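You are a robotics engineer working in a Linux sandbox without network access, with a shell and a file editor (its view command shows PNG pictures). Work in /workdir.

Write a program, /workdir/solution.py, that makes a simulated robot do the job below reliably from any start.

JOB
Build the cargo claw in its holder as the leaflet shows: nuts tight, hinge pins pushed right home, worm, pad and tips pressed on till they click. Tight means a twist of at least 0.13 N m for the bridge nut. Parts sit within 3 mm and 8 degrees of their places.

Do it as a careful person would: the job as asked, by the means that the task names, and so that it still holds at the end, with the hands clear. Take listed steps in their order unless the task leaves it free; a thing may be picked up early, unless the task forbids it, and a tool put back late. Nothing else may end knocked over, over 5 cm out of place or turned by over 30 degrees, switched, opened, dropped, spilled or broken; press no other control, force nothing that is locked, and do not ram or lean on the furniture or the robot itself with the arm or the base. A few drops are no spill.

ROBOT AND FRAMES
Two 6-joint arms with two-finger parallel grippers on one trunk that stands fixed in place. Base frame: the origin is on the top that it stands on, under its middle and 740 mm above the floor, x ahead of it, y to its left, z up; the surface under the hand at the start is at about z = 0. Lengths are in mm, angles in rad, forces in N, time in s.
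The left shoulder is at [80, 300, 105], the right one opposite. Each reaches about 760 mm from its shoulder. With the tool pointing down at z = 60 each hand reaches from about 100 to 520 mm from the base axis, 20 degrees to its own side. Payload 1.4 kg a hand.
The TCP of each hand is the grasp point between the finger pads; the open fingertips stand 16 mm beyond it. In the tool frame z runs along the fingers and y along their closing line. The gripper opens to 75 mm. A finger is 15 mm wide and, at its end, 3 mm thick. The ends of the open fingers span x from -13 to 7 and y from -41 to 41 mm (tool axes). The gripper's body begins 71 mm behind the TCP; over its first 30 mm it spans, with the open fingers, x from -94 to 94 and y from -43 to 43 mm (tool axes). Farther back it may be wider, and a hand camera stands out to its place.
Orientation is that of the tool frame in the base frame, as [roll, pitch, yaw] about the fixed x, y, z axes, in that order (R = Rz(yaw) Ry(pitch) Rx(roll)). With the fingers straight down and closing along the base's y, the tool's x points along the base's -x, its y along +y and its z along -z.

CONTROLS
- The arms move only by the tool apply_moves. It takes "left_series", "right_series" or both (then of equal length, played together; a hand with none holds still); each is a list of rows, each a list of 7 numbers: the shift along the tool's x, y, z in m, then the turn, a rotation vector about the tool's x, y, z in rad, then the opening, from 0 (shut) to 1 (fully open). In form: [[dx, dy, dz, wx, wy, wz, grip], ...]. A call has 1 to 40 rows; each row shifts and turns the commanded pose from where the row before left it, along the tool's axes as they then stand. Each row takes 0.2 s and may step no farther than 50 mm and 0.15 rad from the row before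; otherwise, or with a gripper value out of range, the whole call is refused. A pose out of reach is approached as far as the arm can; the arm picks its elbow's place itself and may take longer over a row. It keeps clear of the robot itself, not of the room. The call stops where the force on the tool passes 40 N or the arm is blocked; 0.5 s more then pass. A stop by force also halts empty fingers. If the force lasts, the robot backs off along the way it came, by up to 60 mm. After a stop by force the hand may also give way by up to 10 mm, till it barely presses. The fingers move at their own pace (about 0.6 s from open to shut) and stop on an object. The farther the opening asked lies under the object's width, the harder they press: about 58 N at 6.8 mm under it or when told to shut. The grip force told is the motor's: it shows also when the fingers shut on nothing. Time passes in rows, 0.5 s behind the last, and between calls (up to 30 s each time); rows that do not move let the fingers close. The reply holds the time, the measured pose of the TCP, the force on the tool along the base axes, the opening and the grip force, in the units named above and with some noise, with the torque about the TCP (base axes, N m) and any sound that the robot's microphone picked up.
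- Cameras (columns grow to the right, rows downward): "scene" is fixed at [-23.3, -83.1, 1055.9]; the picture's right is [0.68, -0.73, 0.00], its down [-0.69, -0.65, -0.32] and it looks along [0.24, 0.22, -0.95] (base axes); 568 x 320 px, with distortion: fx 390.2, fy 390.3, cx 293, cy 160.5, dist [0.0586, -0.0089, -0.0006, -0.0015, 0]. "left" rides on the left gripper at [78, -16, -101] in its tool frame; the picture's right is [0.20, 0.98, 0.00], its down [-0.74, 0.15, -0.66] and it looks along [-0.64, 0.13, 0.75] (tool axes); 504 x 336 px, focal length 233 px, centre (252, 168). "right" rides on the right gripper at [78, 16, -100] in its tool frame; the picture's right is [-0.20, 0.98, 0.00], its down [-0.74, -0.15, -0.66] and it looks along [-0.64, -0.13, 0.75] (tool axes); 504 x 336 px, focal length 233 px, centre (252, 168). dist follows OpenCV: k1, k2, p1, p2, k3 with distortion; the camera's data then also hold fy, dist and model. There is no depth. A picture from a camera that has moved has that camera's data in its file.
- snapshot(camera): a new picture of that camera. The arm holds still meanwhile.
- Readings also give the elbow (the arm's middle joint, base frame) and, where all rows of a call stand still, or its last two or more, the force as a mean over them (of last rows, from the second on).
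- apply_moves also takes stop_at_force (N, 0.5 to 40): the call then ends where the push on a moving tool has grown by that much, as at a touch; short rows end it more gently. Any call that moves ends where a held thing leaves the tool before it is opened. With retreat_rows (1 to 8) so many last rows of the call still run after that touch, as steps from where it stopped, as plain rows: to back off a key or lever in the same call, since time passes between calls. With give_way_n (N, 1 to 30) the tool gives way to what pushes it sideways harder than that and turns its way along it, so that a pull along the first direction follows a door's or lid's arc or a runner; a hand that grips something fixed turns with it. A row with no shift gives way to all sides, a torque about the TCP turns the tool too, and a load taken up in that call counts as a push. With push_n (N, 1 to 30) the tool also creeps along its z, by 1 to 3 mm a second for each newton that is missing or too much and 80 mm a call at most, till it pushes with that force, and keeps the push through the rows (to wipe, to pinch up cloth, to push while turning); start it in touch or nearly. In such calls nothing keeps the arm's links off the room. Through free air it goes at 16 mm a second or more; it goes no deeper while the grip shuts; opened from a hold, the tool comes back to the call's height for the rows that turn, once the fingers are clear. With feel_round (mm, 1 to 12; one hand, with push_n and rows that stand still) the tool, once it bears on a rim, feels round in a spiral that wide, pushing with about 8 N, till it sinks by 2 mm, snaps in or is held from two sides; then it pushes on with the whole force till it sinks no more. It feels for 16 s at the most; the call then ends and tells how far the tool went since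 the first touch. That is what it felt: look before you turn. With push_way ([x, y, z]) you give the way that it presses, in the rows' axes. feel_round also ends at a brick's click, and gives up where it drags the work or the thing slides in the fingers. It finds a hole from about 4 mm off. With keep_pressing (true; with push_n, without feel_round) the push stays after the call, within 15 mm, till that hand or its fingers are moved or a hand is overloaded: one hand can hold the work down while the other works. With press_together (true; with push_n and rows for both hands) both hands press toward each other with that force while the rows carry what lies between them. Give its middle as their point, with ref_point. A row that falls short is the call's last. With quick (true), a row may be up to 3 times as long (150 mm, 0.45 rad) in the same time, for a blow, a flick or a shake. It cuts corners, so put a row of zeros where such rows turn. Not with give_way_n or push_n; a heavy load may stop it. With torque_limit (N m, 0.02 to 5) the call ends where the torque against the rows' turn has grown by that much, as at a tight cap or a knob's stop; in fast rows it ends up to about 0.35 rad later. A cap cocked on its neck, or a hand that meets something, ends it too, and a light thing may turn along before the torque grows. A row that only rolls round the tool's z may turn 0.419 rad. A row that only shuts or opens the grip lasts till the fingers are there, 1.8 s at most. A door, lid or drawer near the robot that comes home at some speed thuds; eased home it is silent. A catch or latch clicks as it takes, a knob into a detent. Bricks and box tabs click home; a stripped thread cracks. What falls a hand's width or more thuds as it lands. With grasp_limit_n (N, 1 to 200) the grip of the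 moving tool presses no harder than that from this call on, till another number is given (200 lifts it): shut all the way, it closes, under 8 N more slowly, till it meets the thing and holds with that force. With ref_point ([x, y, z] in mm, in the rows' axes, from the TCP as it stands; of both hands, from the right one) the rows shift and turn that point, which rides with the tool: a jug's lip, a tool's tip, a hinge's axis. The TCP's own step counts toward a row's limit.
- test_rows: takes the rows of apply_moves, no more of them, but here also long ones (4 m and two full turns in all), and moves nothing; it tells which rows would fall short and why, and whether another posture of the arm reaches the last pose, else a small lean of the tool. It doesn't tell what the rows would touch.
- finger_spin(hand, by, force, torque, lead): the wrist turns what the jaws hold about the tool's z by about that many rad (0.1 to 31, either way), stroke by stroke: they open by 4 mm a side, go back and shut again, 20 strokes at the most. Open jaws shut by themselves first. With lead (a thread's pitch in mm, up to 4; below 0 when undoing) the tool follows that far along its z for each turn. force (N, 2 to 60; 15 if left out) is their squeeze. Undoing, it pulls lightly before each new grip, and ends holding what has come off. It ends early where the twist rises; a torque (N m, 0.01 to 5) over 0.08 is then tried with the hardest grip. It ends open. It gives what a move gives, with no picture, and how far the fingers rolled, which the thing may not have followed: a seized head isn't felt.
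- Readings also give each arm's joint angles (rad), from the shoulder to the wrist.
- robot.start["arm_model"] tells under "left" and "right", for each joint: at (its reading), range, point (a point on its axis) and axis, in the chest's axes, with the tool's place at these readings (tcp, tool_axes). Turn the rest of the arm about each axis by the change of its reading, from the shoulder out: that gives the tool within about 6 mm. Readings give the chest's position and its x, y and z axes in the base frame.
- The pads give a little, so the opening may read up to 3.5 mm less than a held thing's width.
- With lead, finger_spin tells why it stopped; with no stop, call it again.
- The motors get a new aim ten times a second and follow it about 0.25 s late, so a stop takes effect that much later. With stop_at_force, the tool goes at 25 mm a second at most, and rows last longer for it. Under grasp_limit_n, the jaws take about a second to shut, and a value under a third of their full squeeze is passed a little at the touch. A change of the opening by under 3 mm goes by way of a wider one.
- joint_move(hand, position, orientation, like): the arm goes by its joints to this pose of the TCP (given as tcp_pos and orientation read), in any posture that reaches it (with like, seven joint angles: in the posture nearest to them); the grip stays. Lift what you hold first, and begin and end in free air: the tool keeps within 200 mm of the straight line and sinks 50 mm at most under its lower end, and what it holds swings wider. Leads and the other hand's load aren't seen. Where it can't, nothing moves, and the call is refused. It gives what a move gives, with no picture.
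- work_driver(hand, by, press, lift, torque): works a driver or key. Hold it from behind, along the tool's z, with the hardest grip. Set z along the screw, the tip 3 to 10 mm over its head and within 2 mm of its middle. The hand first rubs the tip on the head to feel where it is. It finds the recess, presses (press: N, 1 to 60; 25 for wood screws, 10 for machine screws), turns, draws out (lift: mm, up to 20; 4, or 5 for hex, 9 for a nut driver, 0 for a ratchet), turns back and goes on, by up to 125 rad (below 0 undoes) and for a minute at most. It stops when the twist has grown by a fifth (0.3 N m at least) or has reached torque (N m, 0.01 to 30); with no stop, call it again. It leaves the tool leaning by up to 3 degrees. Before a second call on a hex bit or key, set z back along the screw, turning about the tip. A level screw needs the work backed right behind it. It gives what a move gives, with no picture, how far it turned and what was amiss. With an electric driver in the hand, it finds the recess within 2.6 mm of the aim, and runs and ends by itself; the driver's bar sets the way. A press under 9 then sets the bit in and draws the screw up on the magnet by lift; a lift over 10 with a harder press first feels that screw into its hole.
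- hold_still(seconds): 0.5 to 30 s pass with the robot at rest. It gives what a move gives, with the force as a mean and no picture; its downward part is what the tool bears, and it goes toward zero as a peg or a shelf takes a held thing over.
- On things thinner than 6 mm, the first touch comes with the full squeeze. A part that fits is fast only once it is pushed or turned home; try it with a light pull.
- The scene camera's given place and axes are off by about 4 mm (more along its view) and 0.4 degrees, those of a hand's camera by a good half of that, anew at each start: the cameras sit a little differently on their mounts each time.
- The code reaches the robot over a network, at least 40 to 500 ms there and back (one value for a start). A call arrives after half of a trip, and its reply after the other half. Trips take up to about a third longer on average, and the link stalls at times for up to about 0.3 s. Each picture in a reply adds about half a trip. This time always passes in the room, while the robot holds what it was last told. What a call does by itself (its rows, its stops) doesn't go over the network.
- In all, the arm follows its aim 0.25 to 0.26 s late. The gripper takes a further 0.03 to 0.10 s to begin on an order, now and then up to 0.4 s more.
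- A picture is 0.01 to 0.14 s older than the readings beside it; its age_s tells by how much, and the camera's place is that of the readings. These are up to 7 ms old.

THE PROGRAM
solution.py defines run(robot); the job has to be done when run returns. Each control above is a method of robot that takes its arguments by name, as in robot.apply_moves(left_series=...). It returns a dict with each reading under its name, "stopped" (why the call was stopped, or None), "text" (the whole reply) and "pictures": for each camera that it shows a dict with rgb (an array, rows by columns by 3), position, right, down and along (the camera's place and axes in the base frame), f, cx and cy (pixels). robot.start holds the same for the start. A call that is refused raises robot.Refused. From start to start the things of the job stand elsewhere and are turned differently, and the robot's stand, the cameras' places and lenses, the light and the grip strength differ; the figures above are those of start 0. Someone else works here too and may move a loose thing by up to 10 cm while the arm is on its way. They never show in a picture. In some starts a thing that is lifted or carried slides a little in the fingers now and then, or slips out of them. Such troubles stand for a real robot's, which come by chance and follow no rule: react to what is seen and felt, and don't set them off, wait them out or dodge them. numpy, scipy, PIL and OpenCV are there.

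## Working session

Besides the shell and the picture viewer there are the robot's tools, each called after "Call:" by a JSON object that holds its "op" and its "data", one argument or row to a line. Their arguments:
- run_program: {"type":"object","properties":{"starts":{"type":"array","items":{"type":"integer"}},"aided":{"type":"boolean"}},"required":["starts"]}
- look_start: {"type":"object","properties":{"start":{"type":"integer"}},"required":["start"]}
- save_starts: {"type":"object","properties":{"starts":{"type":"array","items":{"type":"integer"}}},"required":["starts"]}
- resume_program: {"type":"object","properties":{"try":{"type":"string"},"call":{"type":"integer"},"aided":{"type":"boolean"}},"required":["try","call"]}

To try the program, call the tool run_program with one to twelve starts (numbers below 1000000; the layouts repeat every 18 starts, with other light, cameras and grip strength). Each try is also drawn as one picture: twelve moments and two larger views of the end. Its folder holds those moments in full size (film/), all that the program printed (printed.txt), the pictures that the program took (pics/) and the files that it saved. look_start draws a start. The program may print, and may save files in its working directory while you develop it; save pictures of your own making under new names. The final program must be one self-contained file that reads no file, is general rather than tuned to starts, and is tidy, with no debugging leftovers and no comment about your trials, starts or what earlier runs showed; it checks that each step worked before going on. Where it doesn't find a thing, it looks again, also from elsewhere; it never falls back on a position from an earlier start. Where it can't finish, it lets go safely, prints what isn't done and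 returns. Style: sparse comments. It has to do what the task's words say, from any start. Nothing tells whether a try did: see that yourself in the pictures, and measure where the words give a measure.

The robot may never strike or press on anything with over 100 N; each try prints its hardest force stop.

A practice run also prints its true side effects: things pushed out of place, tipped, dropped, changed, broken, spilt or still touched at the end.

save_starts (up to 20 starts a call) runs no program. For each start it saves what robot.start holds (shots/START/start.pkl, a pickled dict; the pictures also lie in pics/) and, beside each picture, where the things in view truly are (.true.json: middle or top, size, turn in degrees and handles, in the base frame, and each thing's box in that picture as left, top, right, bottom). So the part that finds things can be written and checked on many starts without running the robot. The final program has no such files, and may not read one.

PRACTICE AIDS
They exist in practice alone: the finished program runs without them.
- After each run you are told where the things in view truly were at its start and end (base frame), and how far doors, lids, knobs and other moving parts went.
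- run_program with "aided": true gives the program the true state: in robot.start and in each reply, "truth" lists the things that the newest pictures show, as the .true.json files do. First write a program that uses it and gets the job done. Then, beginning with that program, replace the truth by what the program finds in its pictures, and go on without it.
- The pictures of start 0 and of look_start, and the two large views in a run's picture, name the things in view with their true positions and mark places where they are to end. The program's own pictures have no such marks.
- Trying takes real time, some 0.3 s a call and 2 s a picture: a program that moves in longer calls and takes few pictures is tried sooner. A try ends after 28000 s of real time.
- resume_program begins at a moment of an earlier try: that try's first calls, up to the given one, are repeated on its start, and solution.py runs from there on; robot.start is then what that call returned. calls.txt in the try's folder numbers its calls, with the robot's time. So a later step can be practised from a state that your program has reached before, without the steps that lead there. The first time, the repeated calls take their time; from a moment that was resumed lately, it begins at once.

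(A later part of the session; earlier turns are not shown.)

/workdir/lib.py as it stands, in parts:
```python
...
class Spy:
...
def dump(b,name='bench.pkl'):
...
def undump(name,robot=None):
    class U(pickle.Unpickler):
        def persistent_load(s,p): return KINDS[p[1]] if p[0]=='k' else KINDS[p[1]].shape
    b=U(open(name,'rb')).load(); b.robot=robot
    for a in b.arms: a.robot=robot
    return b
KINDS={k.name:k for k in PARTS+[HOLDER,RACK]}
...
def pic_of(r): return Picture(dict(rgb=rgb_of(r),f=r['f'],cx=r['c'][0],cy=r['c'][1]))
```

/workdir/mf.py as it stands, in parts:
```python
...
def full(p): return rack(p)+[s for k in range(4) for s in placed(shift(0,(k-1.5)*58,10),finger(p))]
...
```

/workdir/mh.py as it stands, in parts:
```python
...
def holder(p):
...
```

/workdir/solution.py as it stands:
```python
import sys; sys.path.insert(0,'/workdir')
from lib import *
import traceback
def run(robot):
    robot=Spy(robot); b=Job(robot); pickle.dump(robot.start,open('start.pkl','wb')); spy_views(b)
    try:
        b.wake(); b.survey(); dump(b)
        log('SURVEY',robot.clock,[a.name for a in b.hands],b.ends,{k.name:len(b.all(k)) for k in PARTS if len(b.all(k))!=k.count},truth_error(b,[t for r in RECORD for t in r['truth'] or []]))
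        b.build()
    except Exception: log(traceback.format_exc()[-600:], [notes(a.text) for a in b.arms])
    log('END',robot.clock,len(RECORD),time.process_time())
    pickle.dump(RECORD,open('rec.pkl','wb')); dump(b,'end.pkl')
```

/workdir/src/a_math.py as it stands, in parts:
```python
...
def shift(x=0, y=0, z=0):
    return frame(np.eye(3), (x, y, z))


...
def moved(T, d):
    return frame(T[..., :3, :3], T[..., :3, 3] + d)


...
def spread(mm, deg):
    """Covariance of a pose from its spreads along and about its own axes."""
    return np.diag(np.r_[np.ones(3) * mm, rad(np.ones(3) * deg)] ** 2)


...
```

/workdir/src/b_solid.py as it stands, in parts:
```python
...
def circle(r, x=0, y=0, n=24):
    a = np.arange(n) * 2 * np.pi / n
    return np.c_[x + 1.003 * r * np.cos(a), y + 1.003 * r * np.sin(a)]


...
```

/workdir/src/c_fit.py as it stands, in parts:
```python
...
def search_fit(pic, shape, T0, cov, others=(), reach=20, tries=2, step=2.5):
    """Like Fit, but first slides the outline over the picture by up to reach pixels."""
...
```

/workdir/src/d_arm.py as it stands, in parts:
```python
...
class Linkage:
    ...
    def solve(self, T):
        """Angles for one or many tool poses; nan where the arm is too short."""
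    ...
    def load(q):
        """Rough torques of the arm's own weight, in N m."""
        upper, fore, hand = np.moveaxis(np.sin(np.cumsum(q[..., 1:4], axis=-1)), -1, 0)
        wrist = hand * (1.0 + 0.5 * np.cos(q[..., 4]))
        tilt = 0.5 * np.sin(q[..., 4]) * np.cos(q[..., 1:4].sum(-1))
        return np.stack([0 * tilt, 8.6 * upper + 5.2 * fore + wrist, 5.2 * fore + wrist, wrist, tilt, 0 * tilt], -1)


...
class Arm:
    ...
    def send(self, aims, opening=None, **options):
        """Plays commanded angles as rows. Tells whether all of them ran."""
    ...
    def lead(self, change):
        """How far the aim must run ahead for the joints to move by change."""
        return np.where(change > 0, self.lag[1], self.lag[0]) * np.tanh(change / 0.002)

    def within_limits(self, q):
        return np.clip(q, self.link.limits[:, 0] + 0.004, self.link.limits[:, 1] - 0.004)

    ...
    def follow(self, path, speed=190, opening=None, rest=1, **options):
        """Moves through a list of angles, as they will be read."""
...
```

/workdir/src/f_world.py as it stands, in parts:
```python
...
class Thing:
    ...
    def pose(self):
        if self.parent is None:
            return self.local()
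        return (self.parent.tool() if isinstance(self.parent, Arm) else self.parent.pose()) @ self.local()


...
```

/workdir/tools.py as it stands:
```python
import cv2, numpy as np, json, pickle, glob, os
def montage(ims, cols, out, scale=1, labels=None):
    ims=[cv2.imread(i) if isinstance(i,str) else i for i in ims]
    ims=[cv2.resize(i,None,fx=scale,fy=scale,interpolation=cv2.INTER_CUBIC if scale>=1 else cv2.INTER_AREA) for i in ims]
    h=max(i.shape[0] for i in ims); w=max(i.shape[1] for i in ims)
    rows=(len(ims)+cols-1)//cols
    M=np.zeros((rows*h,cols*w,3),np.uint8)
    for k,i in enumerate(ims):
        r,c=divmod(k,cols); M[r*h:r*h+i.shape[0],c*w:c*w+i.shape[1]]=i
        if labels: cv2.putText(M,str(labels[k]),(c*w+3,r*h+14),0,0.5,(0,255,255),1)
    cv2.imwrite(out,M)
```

View /workdir/runs/011_start0/film.png

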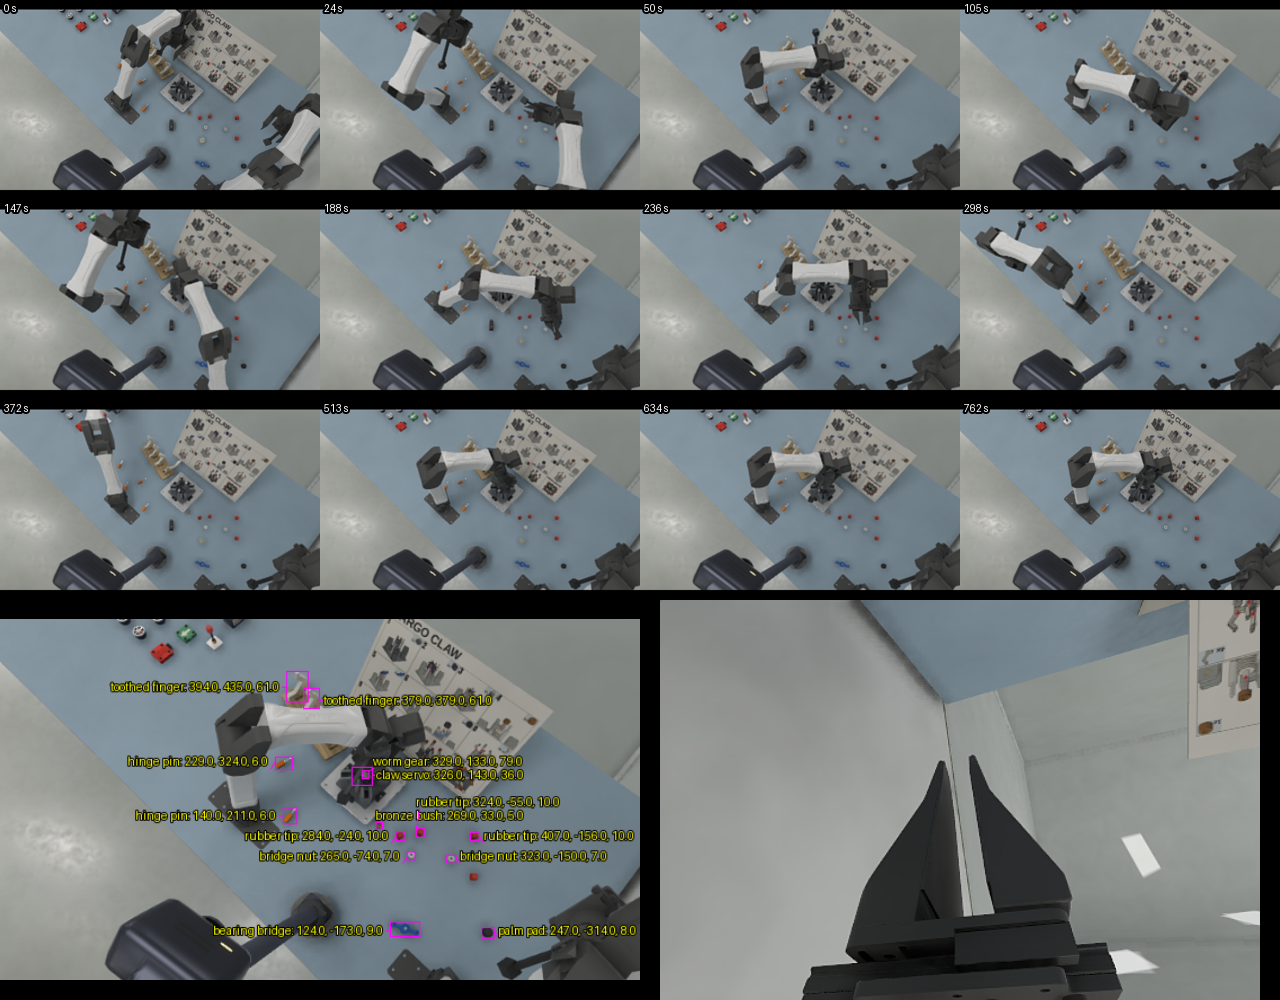

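```bash
cd /workdir && head -c 3000 runs/011_start0/log.txt; grep -n "NOTE" runs/011_start0/log.txt | cut -c1-200 | head -30; head -c 1500 runs/011_start0/calls.txt
```

```text
  travel right [20.0]
search [305.  -5.   0.] True 0.886 0
  travel right [20.0]
search [315. -95.   0.] True 0.688 0
  travel right [20.0]
search [ 315. -165.    0.] True 0.571 0
  travel right [20.0]
search [245. 175.   0.] True 0.568 0
  travel right [20.0]
  travel left [20.0, 20.0]
search [365. 335.   0.] True 2.597 0
  travel left [20.0]
search [375. 405.   0.] True 3.244 0
  travel left [20.0]
search [365. 265.   0.] True 2.890 0
  travel left [20.0]
search [435. 445.   0.] True 2.140 0
  travel left [20.0]
search [295. 225.   0.] True 2.068 3
  travel left [20.0]
search [365. 475.   0.] True 1.987 3
  travel left [20.0]
search [225. 245.   0.] True 1.077 3
  travel left [20.0]
search [415. 525.   0.] True 1.020 4
  travel left [20.0]
  travel right [20.0]
search [215. 325.   0.] True 0.968 6
  travel right [20.0]
  travel left [20.0]
search [325. 535.   0.] True 0.738 6
  travel left [20.0]
search [295. 125.   0.] True 0.607 12
  travel left [20.0]
search [ 315. -315.    0.] True 0.390 14
  travel left [20.0, 20.0]
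search [215. 475.   0.] True 0.366 17
  travel left [10.0]
  travel left [10.0]
  travel left [10.0]
  travel left [20.0]
  travel right [10.0]
  travel right [20.0, 20.0]
  travel right [20.0]
  travel right [20.0]
  travel left [20.0]
  travel left [20.0]
  travel left [20.0]
  travel left [20.0]
  travel left [20.0, 20.0, 20.0]
search [ 445. -155.    0.] True 0.408 19
  travel left [20.0]
search [ 335. -205.    0.] True 0.318 20
  travel left [20.0]
search [445. -85.   0.] True 0.279 20
  travel left [20.0, 20.0]
search [265. 605.   0.] True 0.246 20
  travel left [20.0, 20.0]
search [ 265. -215.    0.] True 0.224 20
  travel left [20.0]
search [ 345. -135.    0.] True 0.212 20
  travel left [20.0, 20.0]
search [185. 575.   0.] True 0.210 20
  travel left [20.0]
search [315. 555.   0.] True 0.188 20
  travel left [20.0]
search [245. 535.   0.] True 0.181 20
  travel left [20.0]
search [115. 545.   0.] True 0.172 20
  travel left [20.0, 20.0]
search [ 275. -145.    0.] True 0.163 20
  travel left [20.0, 10.0, 20.0]
search [535. 585.   0.] True 0.159 20
  travel left [20.0]
  travel right [20.0]
search [ 195. -425.    0.] True 0.157 20
  travel right [10.0]
  travel left [20.0]
search [ 55. 505.   0.] True 0.138 20
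  travel left [20.0]
search [ 35. 125.   0.] True 0.125 20
  travel left [20.0]
search [445. -15.   0.] True 0.120 20
  travel left [20.0]
search [ 125. -405.    0.] True 0.114 20
  travel left [10.0, 20.0]
search [525. 515.   0.] True 0.112 20
  travel left [20.0]
search [ 45. 575.   0.] True 0.112 20
  travel left [20.0]
  travel right [20.0]
search [ 245. -375.    0.] True 0.097 20
  travel right [20.0]
search [45. 55.  0.] True 0.095 20
  travel right [20.0]
search [ 25. 195.   0.] True 0.084 20
  travel right [20.0]
  travel left [20.0]
search [105. 615.   0.] True 0.079 20
  travel left [20.0]
search [465. 565.   0.] True 0.078 20
  travel left [20.0]
  travel right [20.0, 20.0]
search [ 575. -425.    0.] True1 2.7 s apply_moves
2 4.1 s apply_moves
3 5.4 s apply_moves
4 5.7 s snapshot
5 7.3 s apply_moves
6 7.7 s snapshot
7 9.3 s apply_moves
8 9.7 s snapshot
9 12.7 s apply_moves
10 14.1 s apply_moves
11 15.4 s apply_moves
12 15.7 s snapshot
13 17.5 s apply_moves
14 17.8 s snapshot
15 19.5 s apply_moves
16 19.8 s snapshot
17 23.9 s apply_moves
18 24.3 s snapshot
19 26.5 s apply_moves
20 26.9 s snapshot
21 29.1 s apply_moves
22 29.4 s snapshot
23 32.9 s apply_moves
24 33.2 s snapshot
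25 37.7 s apply_moves
26 39.8 s apply_moves
27 44.2 s apply_moves
28 44.5 s snapshot
29 46.9 s apply_moves
30 47.2 s snapshot
31 50.2 s apply_moves
32 50.5 s snapshot
33 53.9 s apply_moves
34 54.2 s snapshot
35 57.0 s apply_moves
36 57.3 s snapshot
37 61.4 s apply_moves
38 61.7 s snapshot
39 69.4 s apply_moves
40 69.7 s snapshot
41 73.2 s apply_moves
42 73.5 s snapshot
43 78.5 s apply_moves
44 83.0 s apply_moves
45 83.3 s snapshot
46 88.5 s apply_moves
47 92.7 s apply_moves
48 93.1 s snapshot
49 97.6 s apply_moves
50 97.9 s snapshot
51 102.0 s apply_moves
52 102.3 s snapshot
53 105.1 s apply_moves
54 109.6 s apply_moves
55 109.9 s snapshot
56 117.3 s apply_moves
57 117.6 s snapshot
58 121.1 s apply_moves
59 121.4 s snapshot
60 125.8 s apply_moves
61 126.0 s snapshot
62 129.6 s apply_moves
63 134.9 s apply_moves
64 135.2 s snapshot
65 137.1 s apply_moves
66 139.5 s apply_moves
67 139.8 s snapshot
68 146.8 s apply_moves
69 147.2 s snapshot
70 153.2 s apply_moves
71 158.1 s apply_moves
72 158.4 s snapshot
7
```

```bash
cd /workdir && cat > q.py <<'E'
from lib import *
R=pickle.load(open('runs/011_start0/rec.pkl','rb'))
last={}
for i,r in enumerate(R[:40]):
    F=[(t['centre'],t['yaw']) for t in r['truth'] or [] if 'finger' in t['name'] or 'rack' in t['name']]
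    print(i,r['h'],'%.0f'%r['clock'],F)
E
python q.py | cut -c1-220; cat start0/pics/000_scene.true.json 2>/dev/null | head -5; ls shots/0 | head; python -c "
import json,glob
for f in glob.glob('/workdir/shots/0/**/*.true.json',recursive=True):
    for t in json.load(open(f)):
        if 'finger' in str(t): print(f[-25:],t)
" | cut -c1-250; grep -n NOTE runs/011_start0/log.txt | head
```

```text
0 left 5 [([389.0, 438.0, 61.0], -13.0), ([376.0, 381.0, 61.0], -13.0), ([362.0, 325.0, 61.0], -13.0), ([349.0, 268.0, 61.0], -13.0)]
1 left 7 [([389.0, 438.0, 61.0], -13.0), ([376.0, 381.0, 61.0], -13.0), ([362.0, 325.0, 61.0], -13.0), ([349.0, 268.0, 61.0], -13.0)]
2 left 9 [([389.0, 438.0, 61.0], -13.0), ([376.0, 381.0, 61.0], -13.0), ([362.0, 325.0, 61.0], -13.0), ([349.0, 268.0, 61.0], -13.0)]
3 right 15 [([389.0, 438.0, 61.0], -13.0), ([376.0, 381.0, 61.0], -13.0), ([362.0, 325.0, 61.0], -13.0), ([349.0, 268.0, 61.0], -13.0)]
4 right 18 [([389.0, 438.0, 61.0], -13.0), ([376.0, 381.0, 61.0], -13.0), ([362.0, 325.0, 61.0], -13.0), ([349.0, 268.0, 61.0], -13.0)]
5 right 20 [([389.0, 438.0, 61.0], -13.0), ([376.0, 381.0, 61.0], -13.0), ([362.0, 325.0, 61.0], -13.0), ([349.0, 268.0, 61.0], -13.0)]
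6 right 24 [([389.0, 438.0, 61.0], -13.0), ([376.0, 381.0, 61.0], -13.0), ([362.0, 325.0, 61.0], -13.0), ([349.0, 268.0, 61.0], -13.0)]
7 right 26 [([389.0, 438.0, 61.0], -13.0), ([376.0, 381.0, 61.0], -13.0), ([362.0, 325.0, 61.0], -13.0), ([349.0, 268.0, 61.0], -13.0)]
8 right 29 [([389.0, 438.0, 61.0], -13.0), ([376.0, 381.0, 61.0], -13.0), ([362.0, 325.0, 61.0], -13.0), ([349.0, 268.0, 61.0], -13.0)]
9 right 33 [([389.0, 438.0, 61.0], -13.0), ([376.0, 381.0, 61.0], -13.0), ([362.0, 325.0, 61.0], -13.0), ([349.0, 268.0, 61.0], -13.0)]
10 left 44 [([389.0, 438.0, 61.0], -13.0), ([376.0, 381.0, 61.0], -13.0), ([362.0, 325.0, 61.0], -13.0), ([349.0, 268.0, 61.0], -13.0)]
11 left 47 [([389.0, 438.0, 61.0], -13.0), ([376.0, 381.0, 61.0], -13.0), ([362.0, 325.0, 61.0], -13.0), ([349.0, 268.0, 61.0], -13.0)]
12 left 50 [([389.0, 438.0, 61.0], -13.0), ([376.0, 381.0, 61.0], -13.0), ([362.0, 325.0, 61.0], -13.0), ([349.0, 268.0, 61.0], -13.0)]
13 left 54 [([389.0, 438.0, 61.0], -13.0), ([376.0, 381.0, 61.0], -13.0), ([362.0, 325.0, 61.0], -13.0), ([349.0, 268.0, 61.0], -13.0)]
14 left 57 [([389.0, 438.0, 61.0], -13.0), ([376.0, 381.0, 61.0], -13.0), ([362.0, 325.0, 61.0], -13.0), ([349.0, 268.0, 61.0], -13.0)]
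15 left 61 [([389.0, 438.0, 61.0], -13.0), ([376.0, 381.0, 61.0], -13.0), ([362.0, 325.0, 61.0], -13.0), ([349.0, 268.0, 61.0], -13.0)]
16 left 69 [([389.0, 438.0, 61.0], -13.0), ([376.0, 381.0, 61.0], -13.0), ([362.0, 325.0, 61.0], -13.0), ([349.0, 268.0, 61.0], -13.0)]
17 left 73 [([389.0, 438.0, 61.0], -13.0), ([376.0, 381.0, 61.0], -13.0), ([362.0, 325.0, 61.0], -13.0), ([349.0, 268.0, 61.0], -13.0)]
18 right 83 [([389.0, 438.0, 61.0], -13.0), ([376.0, 381.0, 61.0], -13.0), ([362.0, 325.0, 61.0], -13.0), ([349.0, 268.0, 61.0], -13.0)]
19 left 93 [([389.0, 438.0, 61.0], -13.0), ([376.0, 381.0, 61.0], -13.0), ([362.0, 325.0, 61.0], -13.0), ([349.0, 268.0, 61.0], -13.0)]
20 left 98 [([389.0, 438.0, 61.0], -13.0), ([376.0, 381.0, 61.0], -13.0), ([362.0, 325.0, 61.0], -13.0), ([349.0, 268.0, 61.0], -13.0)]
21 left 102 [([389.0, 438.0, 61.0], -13.0), ([376.0, 381.0, 61.0], -13.0), ([362.0, 325.0, 61.0], -13.0), ([349.0, 268.0, 61.0], -13.0)]
22 left 110 [([389.0, 438.0, 61.0], -13.0), ([376.0, 381.0, 61.0], -13.0), ([362.0, 325.0, 61.0], -13.0), ([349.0, 268.0, 61.0], -13.0)]
23 left 117 [([389.0, 436.0, 66.0], -14.0), ([375.0, 380.0, 64.0], -14.0), ([362.0, 323.0, 63.0], -14.0), ([360.0, 257.0, 62.0], -12.0)]
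24 left 121 [([394.0, 435.0, 61.0], -15.0), ([379.0, 379.0, 61.0], -15.0), ([364.0, 323.0, 61.0], -15.0), ([395.0, 256.0, 32.0], -9.0)]
25 left 126 [([394.0, 435.0, 61.0], -15.0), ([379.0, 379.0, 61.0], -15.0), ([364.0, 323.0, 61.0], -15.0), ([395.0, 256.0, 32.0], -9.0)]
26 right 135 [([379.0, 379.0, 61.0], -15.0), ([364.0, 323.0, 61.0], -15.0), ([395.0, 256.0, 32.0], -9.0)]
27 right 140 [([379.0, 379.0, 61.0], -15.0), ([364.0, 323.0, 61.0], -15.0), ([395.0, 256.0, 32.0], -9.0)]
28 right 147 [([394.0, 435.0, 61.0], -15.0), ([379.0, 379.0, 61.0], -15.0), ([364.0, 323.0, 61.0], -15.0), ([395.0, 256.0, 32.0], -9.0)]
29 left 158 [([394.0, 435.0, 61.0], -15.0), ([379.0, 379.0, 61.0], -15.0), ([364.0, 323.0, 61.0], -15.0), ([395.0, 256.0, 32.0], -9.0)]
30 left 163 [([394.0, 435.0, 61.0], -15.0), ([379.0, 379.0, 61.0], -15.0), ([364.0, 323.0, 61.0], -15.0), ([395.0, 256.0, 32.0], -9.0)]
31 left 168 [([394.0, 435.0, 61.0], -15.0), ([379.0, 379.0, 61.0], -15.0), ([364.0, 323.0, 61.0], -15.0), ([395.0, 256.0, 32.0], -9.0)]
32 left 176 [([394.0, 435.0, 61.0], -15.0), ([379.0, 379.0, 61.0], -15.0), ([364.0, 323.0, 61.0], -15.0), ([395.0, 256.0, 32.0], -9.0)]
33 left 186 [([394.0, 435.0, 61.0], -15.0), ([379.0, 379.0, 61.0], -15.0), ([364.0, 323.0, 61.0], -15.0), ([395.0, 256.0, 32.0], -9.0)]
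34 left 188 [([394.0, 435.0, 61.0], -15.0), ([379.0, 379.0, 61.0], -15.0), ([364.0, 323.0, 61.0], -15.0), ([395.0, 256.0, 32.0], -9.0)]
35 left 191 [([394.0, 435.0, 61.0], -15.0), ([379.0, 379.0, 61.0], -15.0), ([364.0, 323.0, 61.0], -15.0), ([395.0, 256.0, 32.0], -9.0)]
36 left 199 [([394.0, 435.0, 61.0], -15.0), ([379.0, 379.0, 61.0], -15.0), ([364.0, 323.0, 61.0], -15.0), ([395.0, 256.0, 32.0], -9.0)]
37 left 207 [([394.0, 435.0, 61.0], -15.0), ([379.0, 379.0, 61.0], -15.0), ([364.0, 323.0, 61.0], -15.0), ([395.0, 256.0, 32.0], -9.0)]
38 left 210 [([394.0, 435.0, 61.0], -15.0), ([379.0, 379.0, 61.0], -15.0), ([364.0, 323.0, 61.0], -15.0), ([395.0, 256.0, 32.0], -9.0)]
39 left 218 [([394.0, 435.0, 61.0], -15.0), ([379.0, 379.0, 61.0], -15.0), ([364.0, 323.0, 61.0], -15.0), ([395.0, 256.0, 32.0], -9.0)]
pics
start.pkl
```

```bash
cd /workdir && python -c "
import cv2,numpy as np
a=[cv2.imread('runs/011_start0/film/'+f) for f in ('00_0s.png','01_24s.png','02_50s.png','03_105s.png')]
print(a[0].shape)
h,w=a[0].shape[:2]
c=[cv2.resize(x[0:int(h*.6),int(w*.3):int(w*.75)],None,fx=2.2*568/w,fy=2.2*568/w,interpolation=cv2.INTER_CUBIC) for x in a]
cv2.imwrite('v/a.png',np.vstack([np.hstack(c[:2]),np.hstack(c[2:])]))"
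```

```text
(400, 640, 3)
```

```bash
cd /workdir && cat fake.py mklay.py d1.py; ./lg 011_start13 SURVEY 200 "^    NOTE" | grep -n -A22 "MOVE .* bush" | cut -c1-150; grep CHECK runs/011_start13/log.txt; grep NOTE runs/011_start13/log.txt | cut -c1-200
```

```text
"offline check of planning logic: perfect arm, no pictures"
import lib
from lib import *
import traceback
class Sim:
    class Refused(Exception): pass
    def __init__(s,n): s.start=Fake(n).start; s.clock=0; s.truth=None; s.calls=0
    def test_rows(s,**k): return dict(text='every row is in reach')
def fake_send(a,aims,opening=None,**o):
    a.opening=a.opening if opening is None else opening
    aims=a.spaced(aims); a.robot.clock+=0.2*len(aims)+0.8; a.aim=aims[-1]; a.note(a.link.pose(a.aim)); a.clicks+=1
    if a.opening==0:
        p=min((t for t in B.things if t.kind in PARTS),key=lambda t:t.shape.distance(apply(inv(t.pose())@a.tool(),PINCH[None]),500)); a.width=B.mv.width-1
    else: a.width=a.opening
    return True
class F: good=True; score=1; surprise=0
class FV:
    def __init__(s,arm,things): s.arm=arm; arm.robot.clock+=0.5
    def measure(s,*a,**k): return F
    def sees(s,*a): return True
Arm.send=fake_send; Arm.push=lambda a,f,p:a.wait(4); Arm.lead=lambda a,c:0*c
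lib.View=FV; lib.show=lambda *a:None; Bench.look=lambda b,arm:FV(arm,[])
KEEP=('MOVE','SETBACK','  costs','RELAY')+tuple(sys.argv[2:])
lib.log=lambda *a:print(*a) if str(a[0]).startswith(KEEP) else None
op=Handler.pick
def pick(b,m): b.mv=m; op(b,m)
Handler.pick=pick
Sim.finger_spin=lambda s,**k:dict(clock=0,stopped='x',text='')
L=pickle.load(open('/workdir/layouts.pkl','rb'))
for n in map(int,sys.argv[1].split(',')):
    print('=====',n); t0=time.time()
    B=Job(Sim(n)); things,B.table,B.ends=L[n]; B.seen[:]=True
    for a in B.arms: a.read=lambda r:None; a.send([B.parked(a)],12)
    for k,T in things: B.things.append(Thing(B.belief,KINDS[k],T,spread(1,1)))
    B.holder,B.rack=B.all(HOLDER)[0],B.all(RACK)[0]
    try: B.build()
    except Exception: print(traceback.format_exc()[-700:])
    print('clock',B.robot.clock,'cpu',time.time()-t0)
from lib import *
L=pickle.load(open('layouts.pkl','rb')) if os.path.exists('layouts.pkl') else {}
for d in sys.argv[1:]:
    if not os.path.exists(d+'/bench.pkl'): continue
    b=undump(d+'/bench.pkl'); n=int(d.split('start')[1])%18
    if all(len(b.all(k))==k.count for k in PARTS): L[n]=([(t.kind.name,t.pose()) for t in b.things],b.table,b.ends)
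pickle.dump(L,open('layouts.pkl','wb')); print(sorted(L))
import sys; sys.argv=['x',sys.argv[1]]
src=open('fake.py').read().replace("try: B.build()","try: pass")
exec(src)
H=B.holder
for k,z in ((BRIDGE,77),(PAD,88.5)): B.things.append(Thing(B.belief,k,H.pose()@shift(z=z),spread(1,1)))
for x in (-STUD,STUD): B.things.append(Thing(B.belief,NUT,H.pose()@shift(x,0,88.3),spread(1,1)))
seats=[Seat(FINGER, H, clevis @ shift(HINGE[0], 0, 51.6), 22) for clevis in CLEVISES]
K=FINGER
lab=['%d/%d/%d'%(apply(g,PINCH)[2].round(),round(yaw_of(g@turn_z(180)))%360,round(np.degrees(np.arcsin(-g[2,0])))) for g in K.grips]
def rep(nm,a,t,W,op,lift):
    poses=W@K.grips; Q=a.joints_for(poses); ok=a.link.room(Q)>0.035; ok2=ok&(a.link.room(a.joints_for(moved(poses,lift)))>0.035)
    c=t.around(a,Q[ok2],hand_points(op)[::2]); st=B.stances(a,t,K,W,K.turns,K.grips,op,lift)
    print(a.name,nm,ok.sum(),ok2.sum(),(c>0).sum(),' '.join('%s:%.1f'%(l,s.cost) for l,s in zip(lab,st) if np.isfinite(s.cost)))
for a in B.arms:
    for p in B.all(K)[::3]: rep('pick %s'%p.centre().round(),a,B.terrain(a,p),p.pose(),26,UP*32)
    for i,s in enumerate(seats): rep('put%d'%i,a,B.terrain(a),s.pose(),17,UP*32)
54:MOVE 376 bush right 4.9 232. -81. 5. -> 326. 33. 74. lean 5 0. 0. 9.5 0. 0. 15.8 
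55- at grip -2.4 -0.3 -0.6 0.3 -0.9 0.4 
56- closed 14.4 56.7 0.3 -0.5 0.4 
57- carry 4.6 0.7 0.4 1.0 1.5 -0.0 2. 5. 10. 10. 10. 10. 20. 20. 20. 20. 20. 0. 0. 15.8 
58- aligned 12.8 -0.0 0.2 0.0 blind -0.2 -1.2 -1.6 -0.2 
59- went 7.9 0.2 0.3 0 0.6 -0.3 1. 
60- shove 5 6.8 0.0 -0.8 -0.0 -0.1 -0.5 4.7 0
61- in? 7.7 1.0 0.7 -0.0 blind -0.7
62- drive 8.4 1.1 1.6 -0.0 1.5 -0.8 6.8 
63- shove 6 7.1 0.7 0.2 -0.0 0. -0.7 7.3 0
64- shove 11 6.3 -0.0 -0.6 -0.0 -0.3 -0.4 12.6 0
65- shove 17 3.8 -1.6 -1.9 0.0 0.7 -0.1 19.4 0
66- shove 24 -0.9 -2.9 -2.3 0.0 0.8 0.2 25.6 0
67- home -0.9 -3.1 -1.4 0.0 
68- released bush False 0. 0. 0. 0. 0. 0. 
69-CHECKPOINT 348 437.6 cpu 24
70-MOVE 438 bridge right 4.3 578. -189. 9. -> 325. 33. 77. lean 30 0. 0. 9.8 0. 0. 25.1 
71- at grip 0.6 0.1 0.2 0.4 -0.3 -0.2 
72- closed 21.8 57.2 0.4 -0.1 0.4 
73- carry 2.2 1.0 0.4 1.0 1.3 0.4 0.9 10. 10. 20. 20. 20. 20. 20. 20. 20. 20. 0. 0. 25.8 
74- aligned 23.0 -0.0 -0.0 0 blind -0.0 -0.5 -0.5 -0.3 
75- went 17.0 -0.1 -0.8 0 0.7 0.2 0.3 
76- in? 16.8 0.2 -0.3 0 blind 0.3
CHECKPOINT 239 304.9 cpu 17
CHECKPOINT 294 376.1 cpu 20
CHECKPOINT 348 437.6 cpu 24
CHECKPOINT 397 498.3 cpu 27
CHECKPOINT 444 572.1 cpu 31
CHECKPOINT 494 635.1 cpu 35
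CHECKPOINT 550 703.4 cpu 39
    NOTE right ['heard: snap']
    NOTE right ['heard: snap']
    NOTE right ['stops so far: 1', 'stopped in row 4 (right hand): the arm was blocked; the commanded pose is now the measured one']
    NOTE right ['stops so far: 1']
    NOTE right ['stops so far: 1']
    NOTE right ['stops so far: 1']
```

```bash
cd /workdir && grep -n "#8[4-9]\|#9[01] " runs/011_start13/log.txt | cut -c1-150; cat > q.py <<'E'
from lib import *
R=pickle.load(open('runs/011_start13/rec.pkl','rb'))
b=undump('runs/011_start13/bench348.pkl')
H=b.holder.pose(); A=b.arms[1]
for i in (86,87,88,89,90,91):
    r=R[i]; pic=pic_of(r); it=r['items']; T=[t for k,t in it if k=='holder'][0]
    oth=[(KINDS[k].shape,t) for k,t in it if k in('bush','worm','servo')]+[(PALM,inv(r['lens']))]+[(JAWS[s],inv(r['lens'])@shift(0,s*r['w'][1]/2)) for s in JAWS]
    f=search_fit(pic,HOLDER.shape,T,spread(6,3),oth,25)
    tool=inv(f.T)@inv(r['lens']); rd=A.link.pose(r['q'][1])
    B=[t for k,t in it if k=='bush'][0]
    print(i,'%.2f'%f.score,'tcp in holder',tool[:3,3],'read',rd[:3,3],'bush',(inv(f.T)@B)[:3,3],r['q'][1],[ (t['centre'],t['foot_top_z']) for t in r['truth'] if 'bush' in t['name'] or 'worm' in t['name']])
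E
python q.py
```

```text
182:    #84 bush:0.77/1.6 [ 1.37 -0.11  9.97]
183:    #85 bush:0.78/0.9 [ 1.2  -0.17 10.17]
186:    #86 bush:0.72/1.0 holder:0.74/3.6 worm:0.75/1.7 servo:0.54/5.3! [ 1.24 -0.19  9.97]
187:    #87 bush:0.68/1.0 holder:0.74/2.7 worm:0.81/1.2 servo:0.50/5.9! [ 1.24 -0.22 10.07]
189:    #88 bush:0.68/0.9 holder:0.73/1.2 worm:0.82/0.8 servo:0.49/6.3! [ 1.13 -0.24 10.28]
194:    #89 bush:0.72/0.9 holder:0.73/3.9 worm:0.81/0.8 servo:0.49/6.1! [ 1.08 -0.28 10.26]
201:    #90 bush:0.69/0.5 holder:0.46/11.3! worm:0.41/6.4! servo:0.50/7.3! [ 1.19 -0.31 10.03]
203:    #91 holder:0.74/2.9 bush:0.47/4.1! 
86 0.75 tcp in holder [  0.17  -2.34 116.71] read [325.    35.53 119.17] bush [-1.37  1.5  97.09] [ 0.78  0.46  1.07  1.55 -0.08  2.01] [([324.0, 36.0, 104.0], [98.0, 109.0]), ([325.0, 33.0, 68.0], [52.0, 84.0])]
87 0.74 tcp in holder [  3.31  -3.73 105.09] read [328.03  34.51 107.85] bush [ 1.67  0.33 85.43] [ 0.77  0.46  1.12  1.49 -0.09  2.  ] [([327.0, 34.0, 92.0], [86.0, 98.0]), ([325.0, 33.0, 68.0], [52.0, 84.0])]
88 0.73 tcp in holder [  2.12  -4.67 107.12] read [326.71  33.58 109.63] bush [ 0.2  -0.43 87.32] [ 0.76  0.45  1.12  1.5  -0.11  2.  ] [([326.0, 34.0, 94.0], [88.0, 100.0]), ([325.0, 33.0, 68.0], [52.0, 84.0])]
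89 0.73 tcp in holder [  3.04  -3.93 102.13] read [326.63  33.43 102.94] bush [ 1.19  0.31 82.34] [ 0.76  0.46  1.14  1.48 -0.11  2.  ] [([327.0, 34.0, 89.0], [83.0, 95.0]), ([325.0, 33.0, 68.0], [52.0, 84.0])]
90 0.73 tcp in holder [  2.91  -4.04 101.58] read [322.17  32.03  94.06] bush [ 1.05  0.39 82.05] [ 0.77  0.46  1.16  1.47 -0.11  2.  ] [([327.0, 34.0, 89.0], [83.0, 95.0]), ([325.0, 33.0, 68.0], [52.0, 84.0])]
91 0.74 tcp in holder [  1.42  -4.21 115.38] read [324.71  35.05 117.94] bush [-0.1  -0.63 74.29] [ 0.76  0.45  1.09  1.53 -0.12  2.  ] [([273.0, 226.0, 8.0], [-1.0, 18.0]), ([325.0, 33.0, 68.0], [52.0, 84.0])]
```

```bash
cd /workdir && ls runs/ runs/008*/ | head -50; cat runs/008_start*/solution.py | head -60 | cut -c1-220; cat start0/pics/000_left.json
```

```text
runs/:
002_start5
003_start0
004_start0
005_start0
006_start0
007_start12
007_start13
007_start15
007_start2
007_start5
007_start9
008_start12
008_start9
009_start0
009_start1
009_start11
009_start3
009_start4
009_start8
010_start0
010_start1
010_start11
010_start13
010_start3
010_start8
011_start0
011_start1
011_start13

runs/008_start12/:
calls.txt
film
film.png
log.txt
pics
pics.pkl
printed.txt
solution.py

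runs/008_start9/:
calls.txt
film
film.png
log.txt
pics
pics.pkl
printed.txt
solution.py
import sys; sys.path.insert(0,'/workdir')
from lib import *
def run(robot):
    s=which(robot); hy=pickle.load(open('/workdir/holders.pkl','rb'))[s][1]; B=Belief(); rng=np.random.default_rng(s); pics=[]
    L,R=Arm(robot,'left',B),Arm(robot,'right',B); hold=Thing(B,'holder',HOLDER,shift(325,hy,0),spread([15,15,0.01],[0.01,0.01,2]))
    def go(A,T,**k):
        q=A.joints_for(T)
        if A.link.room(q)<0.02: log('unreachable',T[:3,3],q); return False
        return A.follow([q],**k)
    def look(A,tag):
        v=View(A,[hold]); pics.append(dict(tag=tag,h=A.name,pic=dict(rgb=v.pic.rgb,f=v.pic.f,cx=252,cy=168),q=A.q.copy(),C=A.camera()[0],other=(R if A is L else L).tool(),ow=(R if A is L else L).width,w=A.width)); return
    for A in (L,R):
        A.follow(A.line(lean(0,20,A.tool()[:3,3]+[0,0,80]))); go(A,lean(0,20,[280,A.link.base[1],230]))
        for w in (75,35,12): A.wait(1,w); log(look(A,'jaw').measure_jaws().score)
        az=np.degrees(np.arctan2(hy-A.link.base[1],270))
        for roll,t,d,z in ((0,15,90,180),(70,5,70,160),(-70,5,70,160),(0,25,30,170)):
            T=lean(az,t,[325,hy,z],roll); T=moved(T,unit(T[:3,0]*[1,1,0])*d)
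            if go(A,T,rest=2): g,f=look(A,'holder').measure(hold); log(g,f.score,f.surprise,f.change)
        go(A,lean(0,20,[280,A.link.base[1],230]))
    A=R; P0=np.array([235,-320,0.])
    for k in range(10):
        T=lean(rng.uniform(-30,30),rng.uniform(0,25),P0+[rng.uniform(0,120),rng.uniform(-80,80),rng.uniform(90,120)],0)@turn_z(0)
        T=lean(rng.uniform(-70,70),rng.uniform(0,20),T[:3,3])
        if not go(A,moved(T,[0,0,25])): continue
        A.follow(A.line(T),speed=60); log('goal',k,(A.lag*1000).round().tolist())
        for it in range(6):
            E=A.tool(); e=np.r_[T[:3,3]-E[:3,3],np.degrees(rotvec(T[:3,:3]@E[:3,:3].T))]; q=A.q.copy(); 
            al=np.outer(UP,UP); n=A.nudge(T,(0,0,0),((np.eye(3)-al)/0.4+al/2,1.5)); log('  ',e,'%.1f'%n,((A.aim-q)*1000).round(),((A.q-q)*1000).round())
            if n<1: break
        for it in range(2):
            time.sleep(0.5); A.wait(1); log('   rest',T[:3,3]-A.tool()[:3,3])
    T=lean(0,0,P0+[0,0,40]); go(A,moved(T,[0,0,40]),opening=0); A.follow(A.line(moved(T,[0,0,-20])),speed=40); A.settle(moved(T,[0,0,-20]))
    def show(tag): log(tag,A.tool()[:3,3],'e',((A.aim-A.q)*1000).round(),'F',A.force,A.moment,notes(A.text))
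    show('start'); a0=A.aim.copy(); q0=A.q.copy()
    for d in (20,40,60,80,100,120):
        ok=A.send([a0+[0,d/1000,0,0,0,0]]*3); show('j2+%d'%d)
        if not ok or A.force[2]>25: break
    A.follow(A.line(moved(T,[0,0,-20])),speed=40); A.settle(moved(T,[0,0,-20])); c0=A.link.pose(A.aim); show('again')
    for d in (8,16,24,32,40,50):
        ok=A.send([A.link.solve(moved(c0,[0,0,-d]))]*3); show('z-%d'%d)
        if not ok or A.force[2]>25: break
    for mode in (dict(stop_at_force=6),dict(push_n=15),dict(push_n=8,feel_round=3)):
        A.follow(A.line(moved(T,[0,0,20])),speed=60); A.follow(A.line(moved(T,[0,0,-20])),speed=40); show('before')
        rows=[[0,0,0.004,0,0,0,0]]*10 if 'stop_at_force' in mode else [[0,0,0,0,0,0,0]]*15
        r=robot.apply_moves(right_series=rows,**mode); A.read(r); show(str(mode)+str(r['stopped'])+' t%.1f'%r['clock']); A.aim=A.q.copy()
        A.wait(3); show('zero rows'); A.follow(A.line(moved(T,[0,0,40])),speed=60); show('lifted'); A.follow(A.line(moved(T,[0,0,20])),speed=60); show('down')
        C=A.link.pose(A.q); t=time.time()
        r=robot.joint_move(hand='right',position=C[:3,3].tolist(),orientation=Rotation.from_matrix(C[:3,:3]).as_euler('xyz').tolist()); A.aim=A.q.copy(); A.read(r); show('joint_move t%.1f'%r['clock'])
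    go(A,moved(T,[0,0,100]),opening=12); go(R,lean(0,20,[280,-300,230]))
    go(R,lean(60,40,[240,-130,300])); L.wait(1,12)
    for roll in (0,-45,-90,-115,45,90,115):
        if go(L,lean(-55,25,[290,30,215],roll)) : look(R,'mutual')
    pickle.dump(pics,open('pics.pkl','wb'))
import sys; sys.path.insert(0,'/workdir')
from lib import *
def run(robot):
    s=which(robot); hy=pickle.load(open('/workdir/holders.pkl','rb'))[s][1]; B=Belief(); rng=np.random.default_rng(s); pics=[]
    L,R=Arm(robot,'left',B),Arm(robot,'right',B); hold=Thing(B,'holder',HOLDER,shift(325,hy,0),spread([15,15,0.01],[0.01,0.01,2]))
    def go(A,T,**k):
        q=A.joints_for(T)
{"position": [319.8, 279.1, 207.5], "right": [-0.2085, 0.978, -0.0111], "down": [0.7415, 0.1655, 0.6503], "along": [0.6378, 0.1274, -0.7596], "f": 233.2, "cx": 252.0, "cy": 168.0, "age_s": 0.025}
```

```bash
cd /workdir && cp solution.py drive.py && cat > solution.py <<'E'
import sys; sys.path.insert(0,'/workdir')
from lib import *
def run(robot):
    robot=Spy(robot); b=Job(robot); A=b.arms[1]; out=[]
    rise=A.link.solve(moved(A.link.pose(A.q),70*UP)); A.follow([A.within_limits(rise)])
    A.follow([np.array([0.1,0.3,1.0,1.35,0.2,0.5])])
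    def rec(tag):
        out.append((tag,robot.clock,A.aim.copy(),A.q.copy(),np.array(robot.last['right_joint angles']),A.force.copy(),A.moment.copy()))
    A.send([A.q.copy()]*2); rec('s')
    for sgn,n in ((1,22),(-1,36),(1,36)):
        for k in range(n): A.send([A.aim+sgn*0.0015]); rec('stair')
        for k in range(3): A.send([A.aim]); rec('rest')
    rng=np.random.default_rng(0)
    for k in range(70):
        ch=rng.choice([-1,1],6)*rng.choice([0.001,0.002,0.004,0.008],6)*(rng.random(6)<0.5)
        A.send([A.q+ch+A.lead(10*ch)]*2); rec('step'); out[-1]+=(ch,)
    pickle.dump(out,open('out.pkl','wb'))
E
```

```text
(no output)
```

Call:
{"op": "run_program", "data": {
  "starts": [0,13,3],
  "aided": true
}}

```text
start 0: the program ran to its end; ended at 198 s after 176 calls; force stops 0; side effects: none; picture: runs/012_start0/film.png
truly, at the start (base frame, mm): claw servo middle [158.0, 52.0, 22.0], turned -138.0 degrees; bronze bush middle [269.0, 33.0, 5.0], turned -163.0 degrees; bearing bridge middle [124.0, -173.0, 9.0], turned 23.0 degrees; toothed finger middle [389.0, 438.0, 61.0], turned -13.0 degrees; hinge pin middle [220.0, 476.0, 6.0], turned -69.0 degrees; toothed finger middle [376.0, 381.0, 61.0], turned -13.0 degrees; toothed finger middle [362.0, 325.0, 61.0], turned -13.0 degrees; hinge pin middle [229.0, 324.0, 6.0], turned -104.0 degrees; toothed finger middle [349.0, 268.0, 61.0], turned -13.0 degrees; hinge pin middle [140.0, 211.0, 6.0], turned -85.0 degrees; worm gear middle [206.0, -102.0, 16.0], turned 67.0 degrees; bridge nut middle [265.0, -74.0, 7.0], turned 100.0 degrees; bridge nut middle [323.0, -150.0, 7.0], turned -178.0 degrees; palm pad middle [247.0, -314.0, 8.0], turned -115.0 degrees; rubber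 tip middle [284.0, -24.0, 10.0], turned 68.0 degrees; rubber tip middle [324.0, -55.0, 10.0], turned 103.0 degrees
truly, at the end (base frame, mm): claw servo middle [158.0, 52.0, 22.0], turned -138.0 degrees; bronze bush middle [269.0, 33.0, 5.0], turned -163.0 degrees; bearing bridge middle [124.0, -173.0, 9.0], turned 23.0 degrees; toothed finger middle [389.0, 438.0, 61.0], turned -13.0 degrees; hinge pin middle [220.0, 476.0, 6.0], turned -69.0 degrees; toothed finger middle [376.0, 381.0, 61.0], turned -13.0 degrees; toothed finger middle [362.0, 325.0, 61.0], turned -13.0 degrees; hinge pin middle [229.0, 324.0, 6.0], turned -104.0 degrees; toothed finger middle [349.0, 268.0, 61.0], turned -13.0 degrees; hinge pin middle [140.0, 211.0, 6.0], turned -85.0 degrees; worm gear middle [206.0, -102.0, 16.0], turned 67.0 degrees; bridge nut middle [265.0, -74.0, 7.0], turned 100.0 degrees; bridge nut middle [323.0, -150.0, 7.0], turned -178.0 degrees; rubber tip middle [284.0, -24.0, 10.0], turned 68.0 degrees; rubber tip middle [324.0, -55.0, 10.0], turned 103.0 degrees; rubber tip middle [407.0, -156.0, 10.0], turned -36.0 degrees

start 13: the program ran to its end; ended at 182 s after 176 calls; force stops 0; side effects: none; picture: runs/012_start13/film.png
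truly, at the start (base frame, mm): claw servo middle [201.0, 70.0, 22.0], turned -67.0 degrees; bronze bush middle [232.0, -80.0, 5.0], turned 39.0 degrees; bearing bridge middle [578.0, -188.0, 9.0], turned -73.0 degrees; toothed finger middle [393.0, 413.0, 61.0], turned -17.0 degrees; hinge pin middle [238.0, 329.0, 6.0], turned -69.0 degrees; toothed finger middle [376.0, 358.0, 61.0], turned -17.0 degrees; hinge pin middle [342.0, 165.0, 6.0], turned -89.0 degrees; toothed finger middle [360.0, 302.0, 61.0], turned -17.0 degrees; hinge pin middle [177.0, 218.0, 6.0], turned -114.0 degrees; toothed finger middle [343.0, 246.0, 61.0], turned -17.0 degrees; hinge pin middle [148.0, 133.0, 6.0], turned -68.0 degrees; worm gear middle [425.0, -110.0, 16.0], turned 105.0 degrees; bridge nut middle [374.0, -226.0, 7.0], turned 172.0 degrees; bridge nut middle [249.0, -264.0, 7.0], turned -144.0 degrees; palm pad middle [327.0, -219.0, 8.0], turned -85.0 degrees; rubber tip middle [489.0, -83.0, 10.0], turned -27.0 degrees
truly, at the end (base frame, mm): claw servo middle [201.0, 70.0, 22.0], turned -67.0 degrees; bronze bush middle [232.0, -80.0, 5.0], turned 39.0 degrees; bearing bridge middle [578.0, -188.0, 9.0], turned -73.0 degrees; toothed finger middle [393.0, 413.0, 61.0], turned -17.0 degrees; hinge pin middle [238.0, 329.0, 6.0], turned -69.0 degrees; toothed finger middle [376.0, 358.0, 61.0], turned -17.0 degrees; hinge pin middle [342.0, 165.0, 6.0], turned -89.0 degrees; toothed finger middle [360.0, 302.0, 61.0], turned -17.0 degrees; hinge pin middle [177.0, 218.0, 6.0], turned -114.0 degrees; toothed finger middle [343.0, 246.0, 61.0], turned -17.0 degrees; hinge pin middle [148.0, 133.0, 6.0], turned -68.0 degrees; worm gear middle [425.0, -110.0,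 16.0], turned 105.0 degrees; bridge nut middle [374.0, -226.0, 7.0], turned 172.0 degrees; bridge nut middle [249.0, -264.0, 7.0], turned -144.0 degrees; palm pad middle [327.0, -219.0, 8.0], turned -85.0 degrees; rubber tip middle [489.0, -83.0, 10.0], turned -27.0 degrees

start 3: the program ran to its end; ended at 181 s after 176 calls; force stops 0; side effects: none; picture: runs/012_start3/film.png
truly, at the start (base frame, mm): claw servo middle [183.0, -152.0, 22.0], turned 108.0 degrees; bronze bush middle [264.0, -450.0, 5.0], turned -176.0 degrees; bearing bridge middle [283.0, -217.0, 9.0], turned 10.0 degrees; toothed finger middle [374.0, 298.0, 61.0], turned -15.0 degrees; hinge pin middle [207.0, 347.0, 6.0], turned -106.0 degrees; toothed finger middle [359.0, 241.0, 61.0], turned -15.0 degrees; hinge pin middle [115.0, 147.0, 6.0], turned -65.0 degrees; toothed finger middle [344.0, 185.0, 61.0], turned -15.0 degrees; toothed finger middle [329.0, 129.0, 61.0], turned -15.0 degrees; worm gear middle [86.0, -47.0, 16.0], turned 110.0 degrees; bridge nut middle [293.0, -287.0, 7.0], turned -124.0 degrees; bridge nut middle [182.0, -250.0, 7.0], turned -162.0 degrees; palm pad middle [252.0, -322.0, 8.0], turned 14.0 degrees; rubber tip middle [404.0, -119.0, 10.0], turned 143.0 degrees; rubber tip middle [344.0, -228.0, 10.0], turned 89.0 degrees; rubber tip middle [368.0, -349.0, 10.0], turned 158.0 degrees
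truly, at the end (base frame, mm): claw servo middle [183.0, -152.0, 22.0], turned 108.0 degrees; bronze bush middle [264.0, -450.0, 5.0], turned -176.0 degrees; bearing bridge middle [283.0, -217.0, 9.0], turned 10.0 degrees; toothed finger middle [374.0, 298.0, 61.0], turned -15.0 degrees; hinge pin middle [207.0, 347.0, 6.0], turned -106.0 degrees; toothed finger middle [359.0, 241.0, 61.0], turned -15.0 degrees; hinge pin middle [115.0, 147.0, 6.0], turned -65.0 degrees; toothed finger middle [344.0, 185.0, 61.0], turned -15.0 degrees; toothed finger middle [329.0, 129.0, 61.0], turned -15.0 degrees; worm gear middle [86.0, -47.0, 16.0], turned 110.0 degrees; bridge nut middle [293.0, -287.0, 7.0], turned -124.0 degrees; bridge nut middle [182.0, -250.0, 7.0], turned -162.0 degrees; palm pad middle [252.0, -322.0, 8.0], turned 14.0 degrees; rubber tip middle [344.0, -228.0, 10.0], turned 89.0 degrees; rubber tip middle [368.0, -349.0, 10.0], turned 158.0 degrees; rubber tip middle [517.0, -294.0, 10.0], turned -100.0 degrees
```

```bash
cd /workdir && cat > q.py <<'E'
from lib import *
im=np.full((3*250,6*220,3),255,np.uint8)
for r,s in enumerate((0,13,3)):
    O=pickle.load(open('runs/012_start%d/out.pkl'%s,'rb'))
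    S=[o for o in O if o[0]!='step']; a=np.array([o[2] for o in S])-S[0][2]; q=np.array([o[3] for o in S])-S[0][2]
    for j in range(6):
        P=np.c_[j*220+110+a[:,j]*2900,r*250+125-q[:,j]*4500]
        cv2.polylines(im,[np.int32(P*8)],False,(200,0,0),1,cv2.LINE_AA,3)
        for p in P: cv2.circle(im,(int(p[0]),int(p[1])),1,(0,0,255))
        cv2.rectangle(im,(j*220,r*250),(j*220+220,r*250+250),(0,0,0))
cv2.imwrite('v/a.png',im)
E
python q.py
```

```text
(no output)
```

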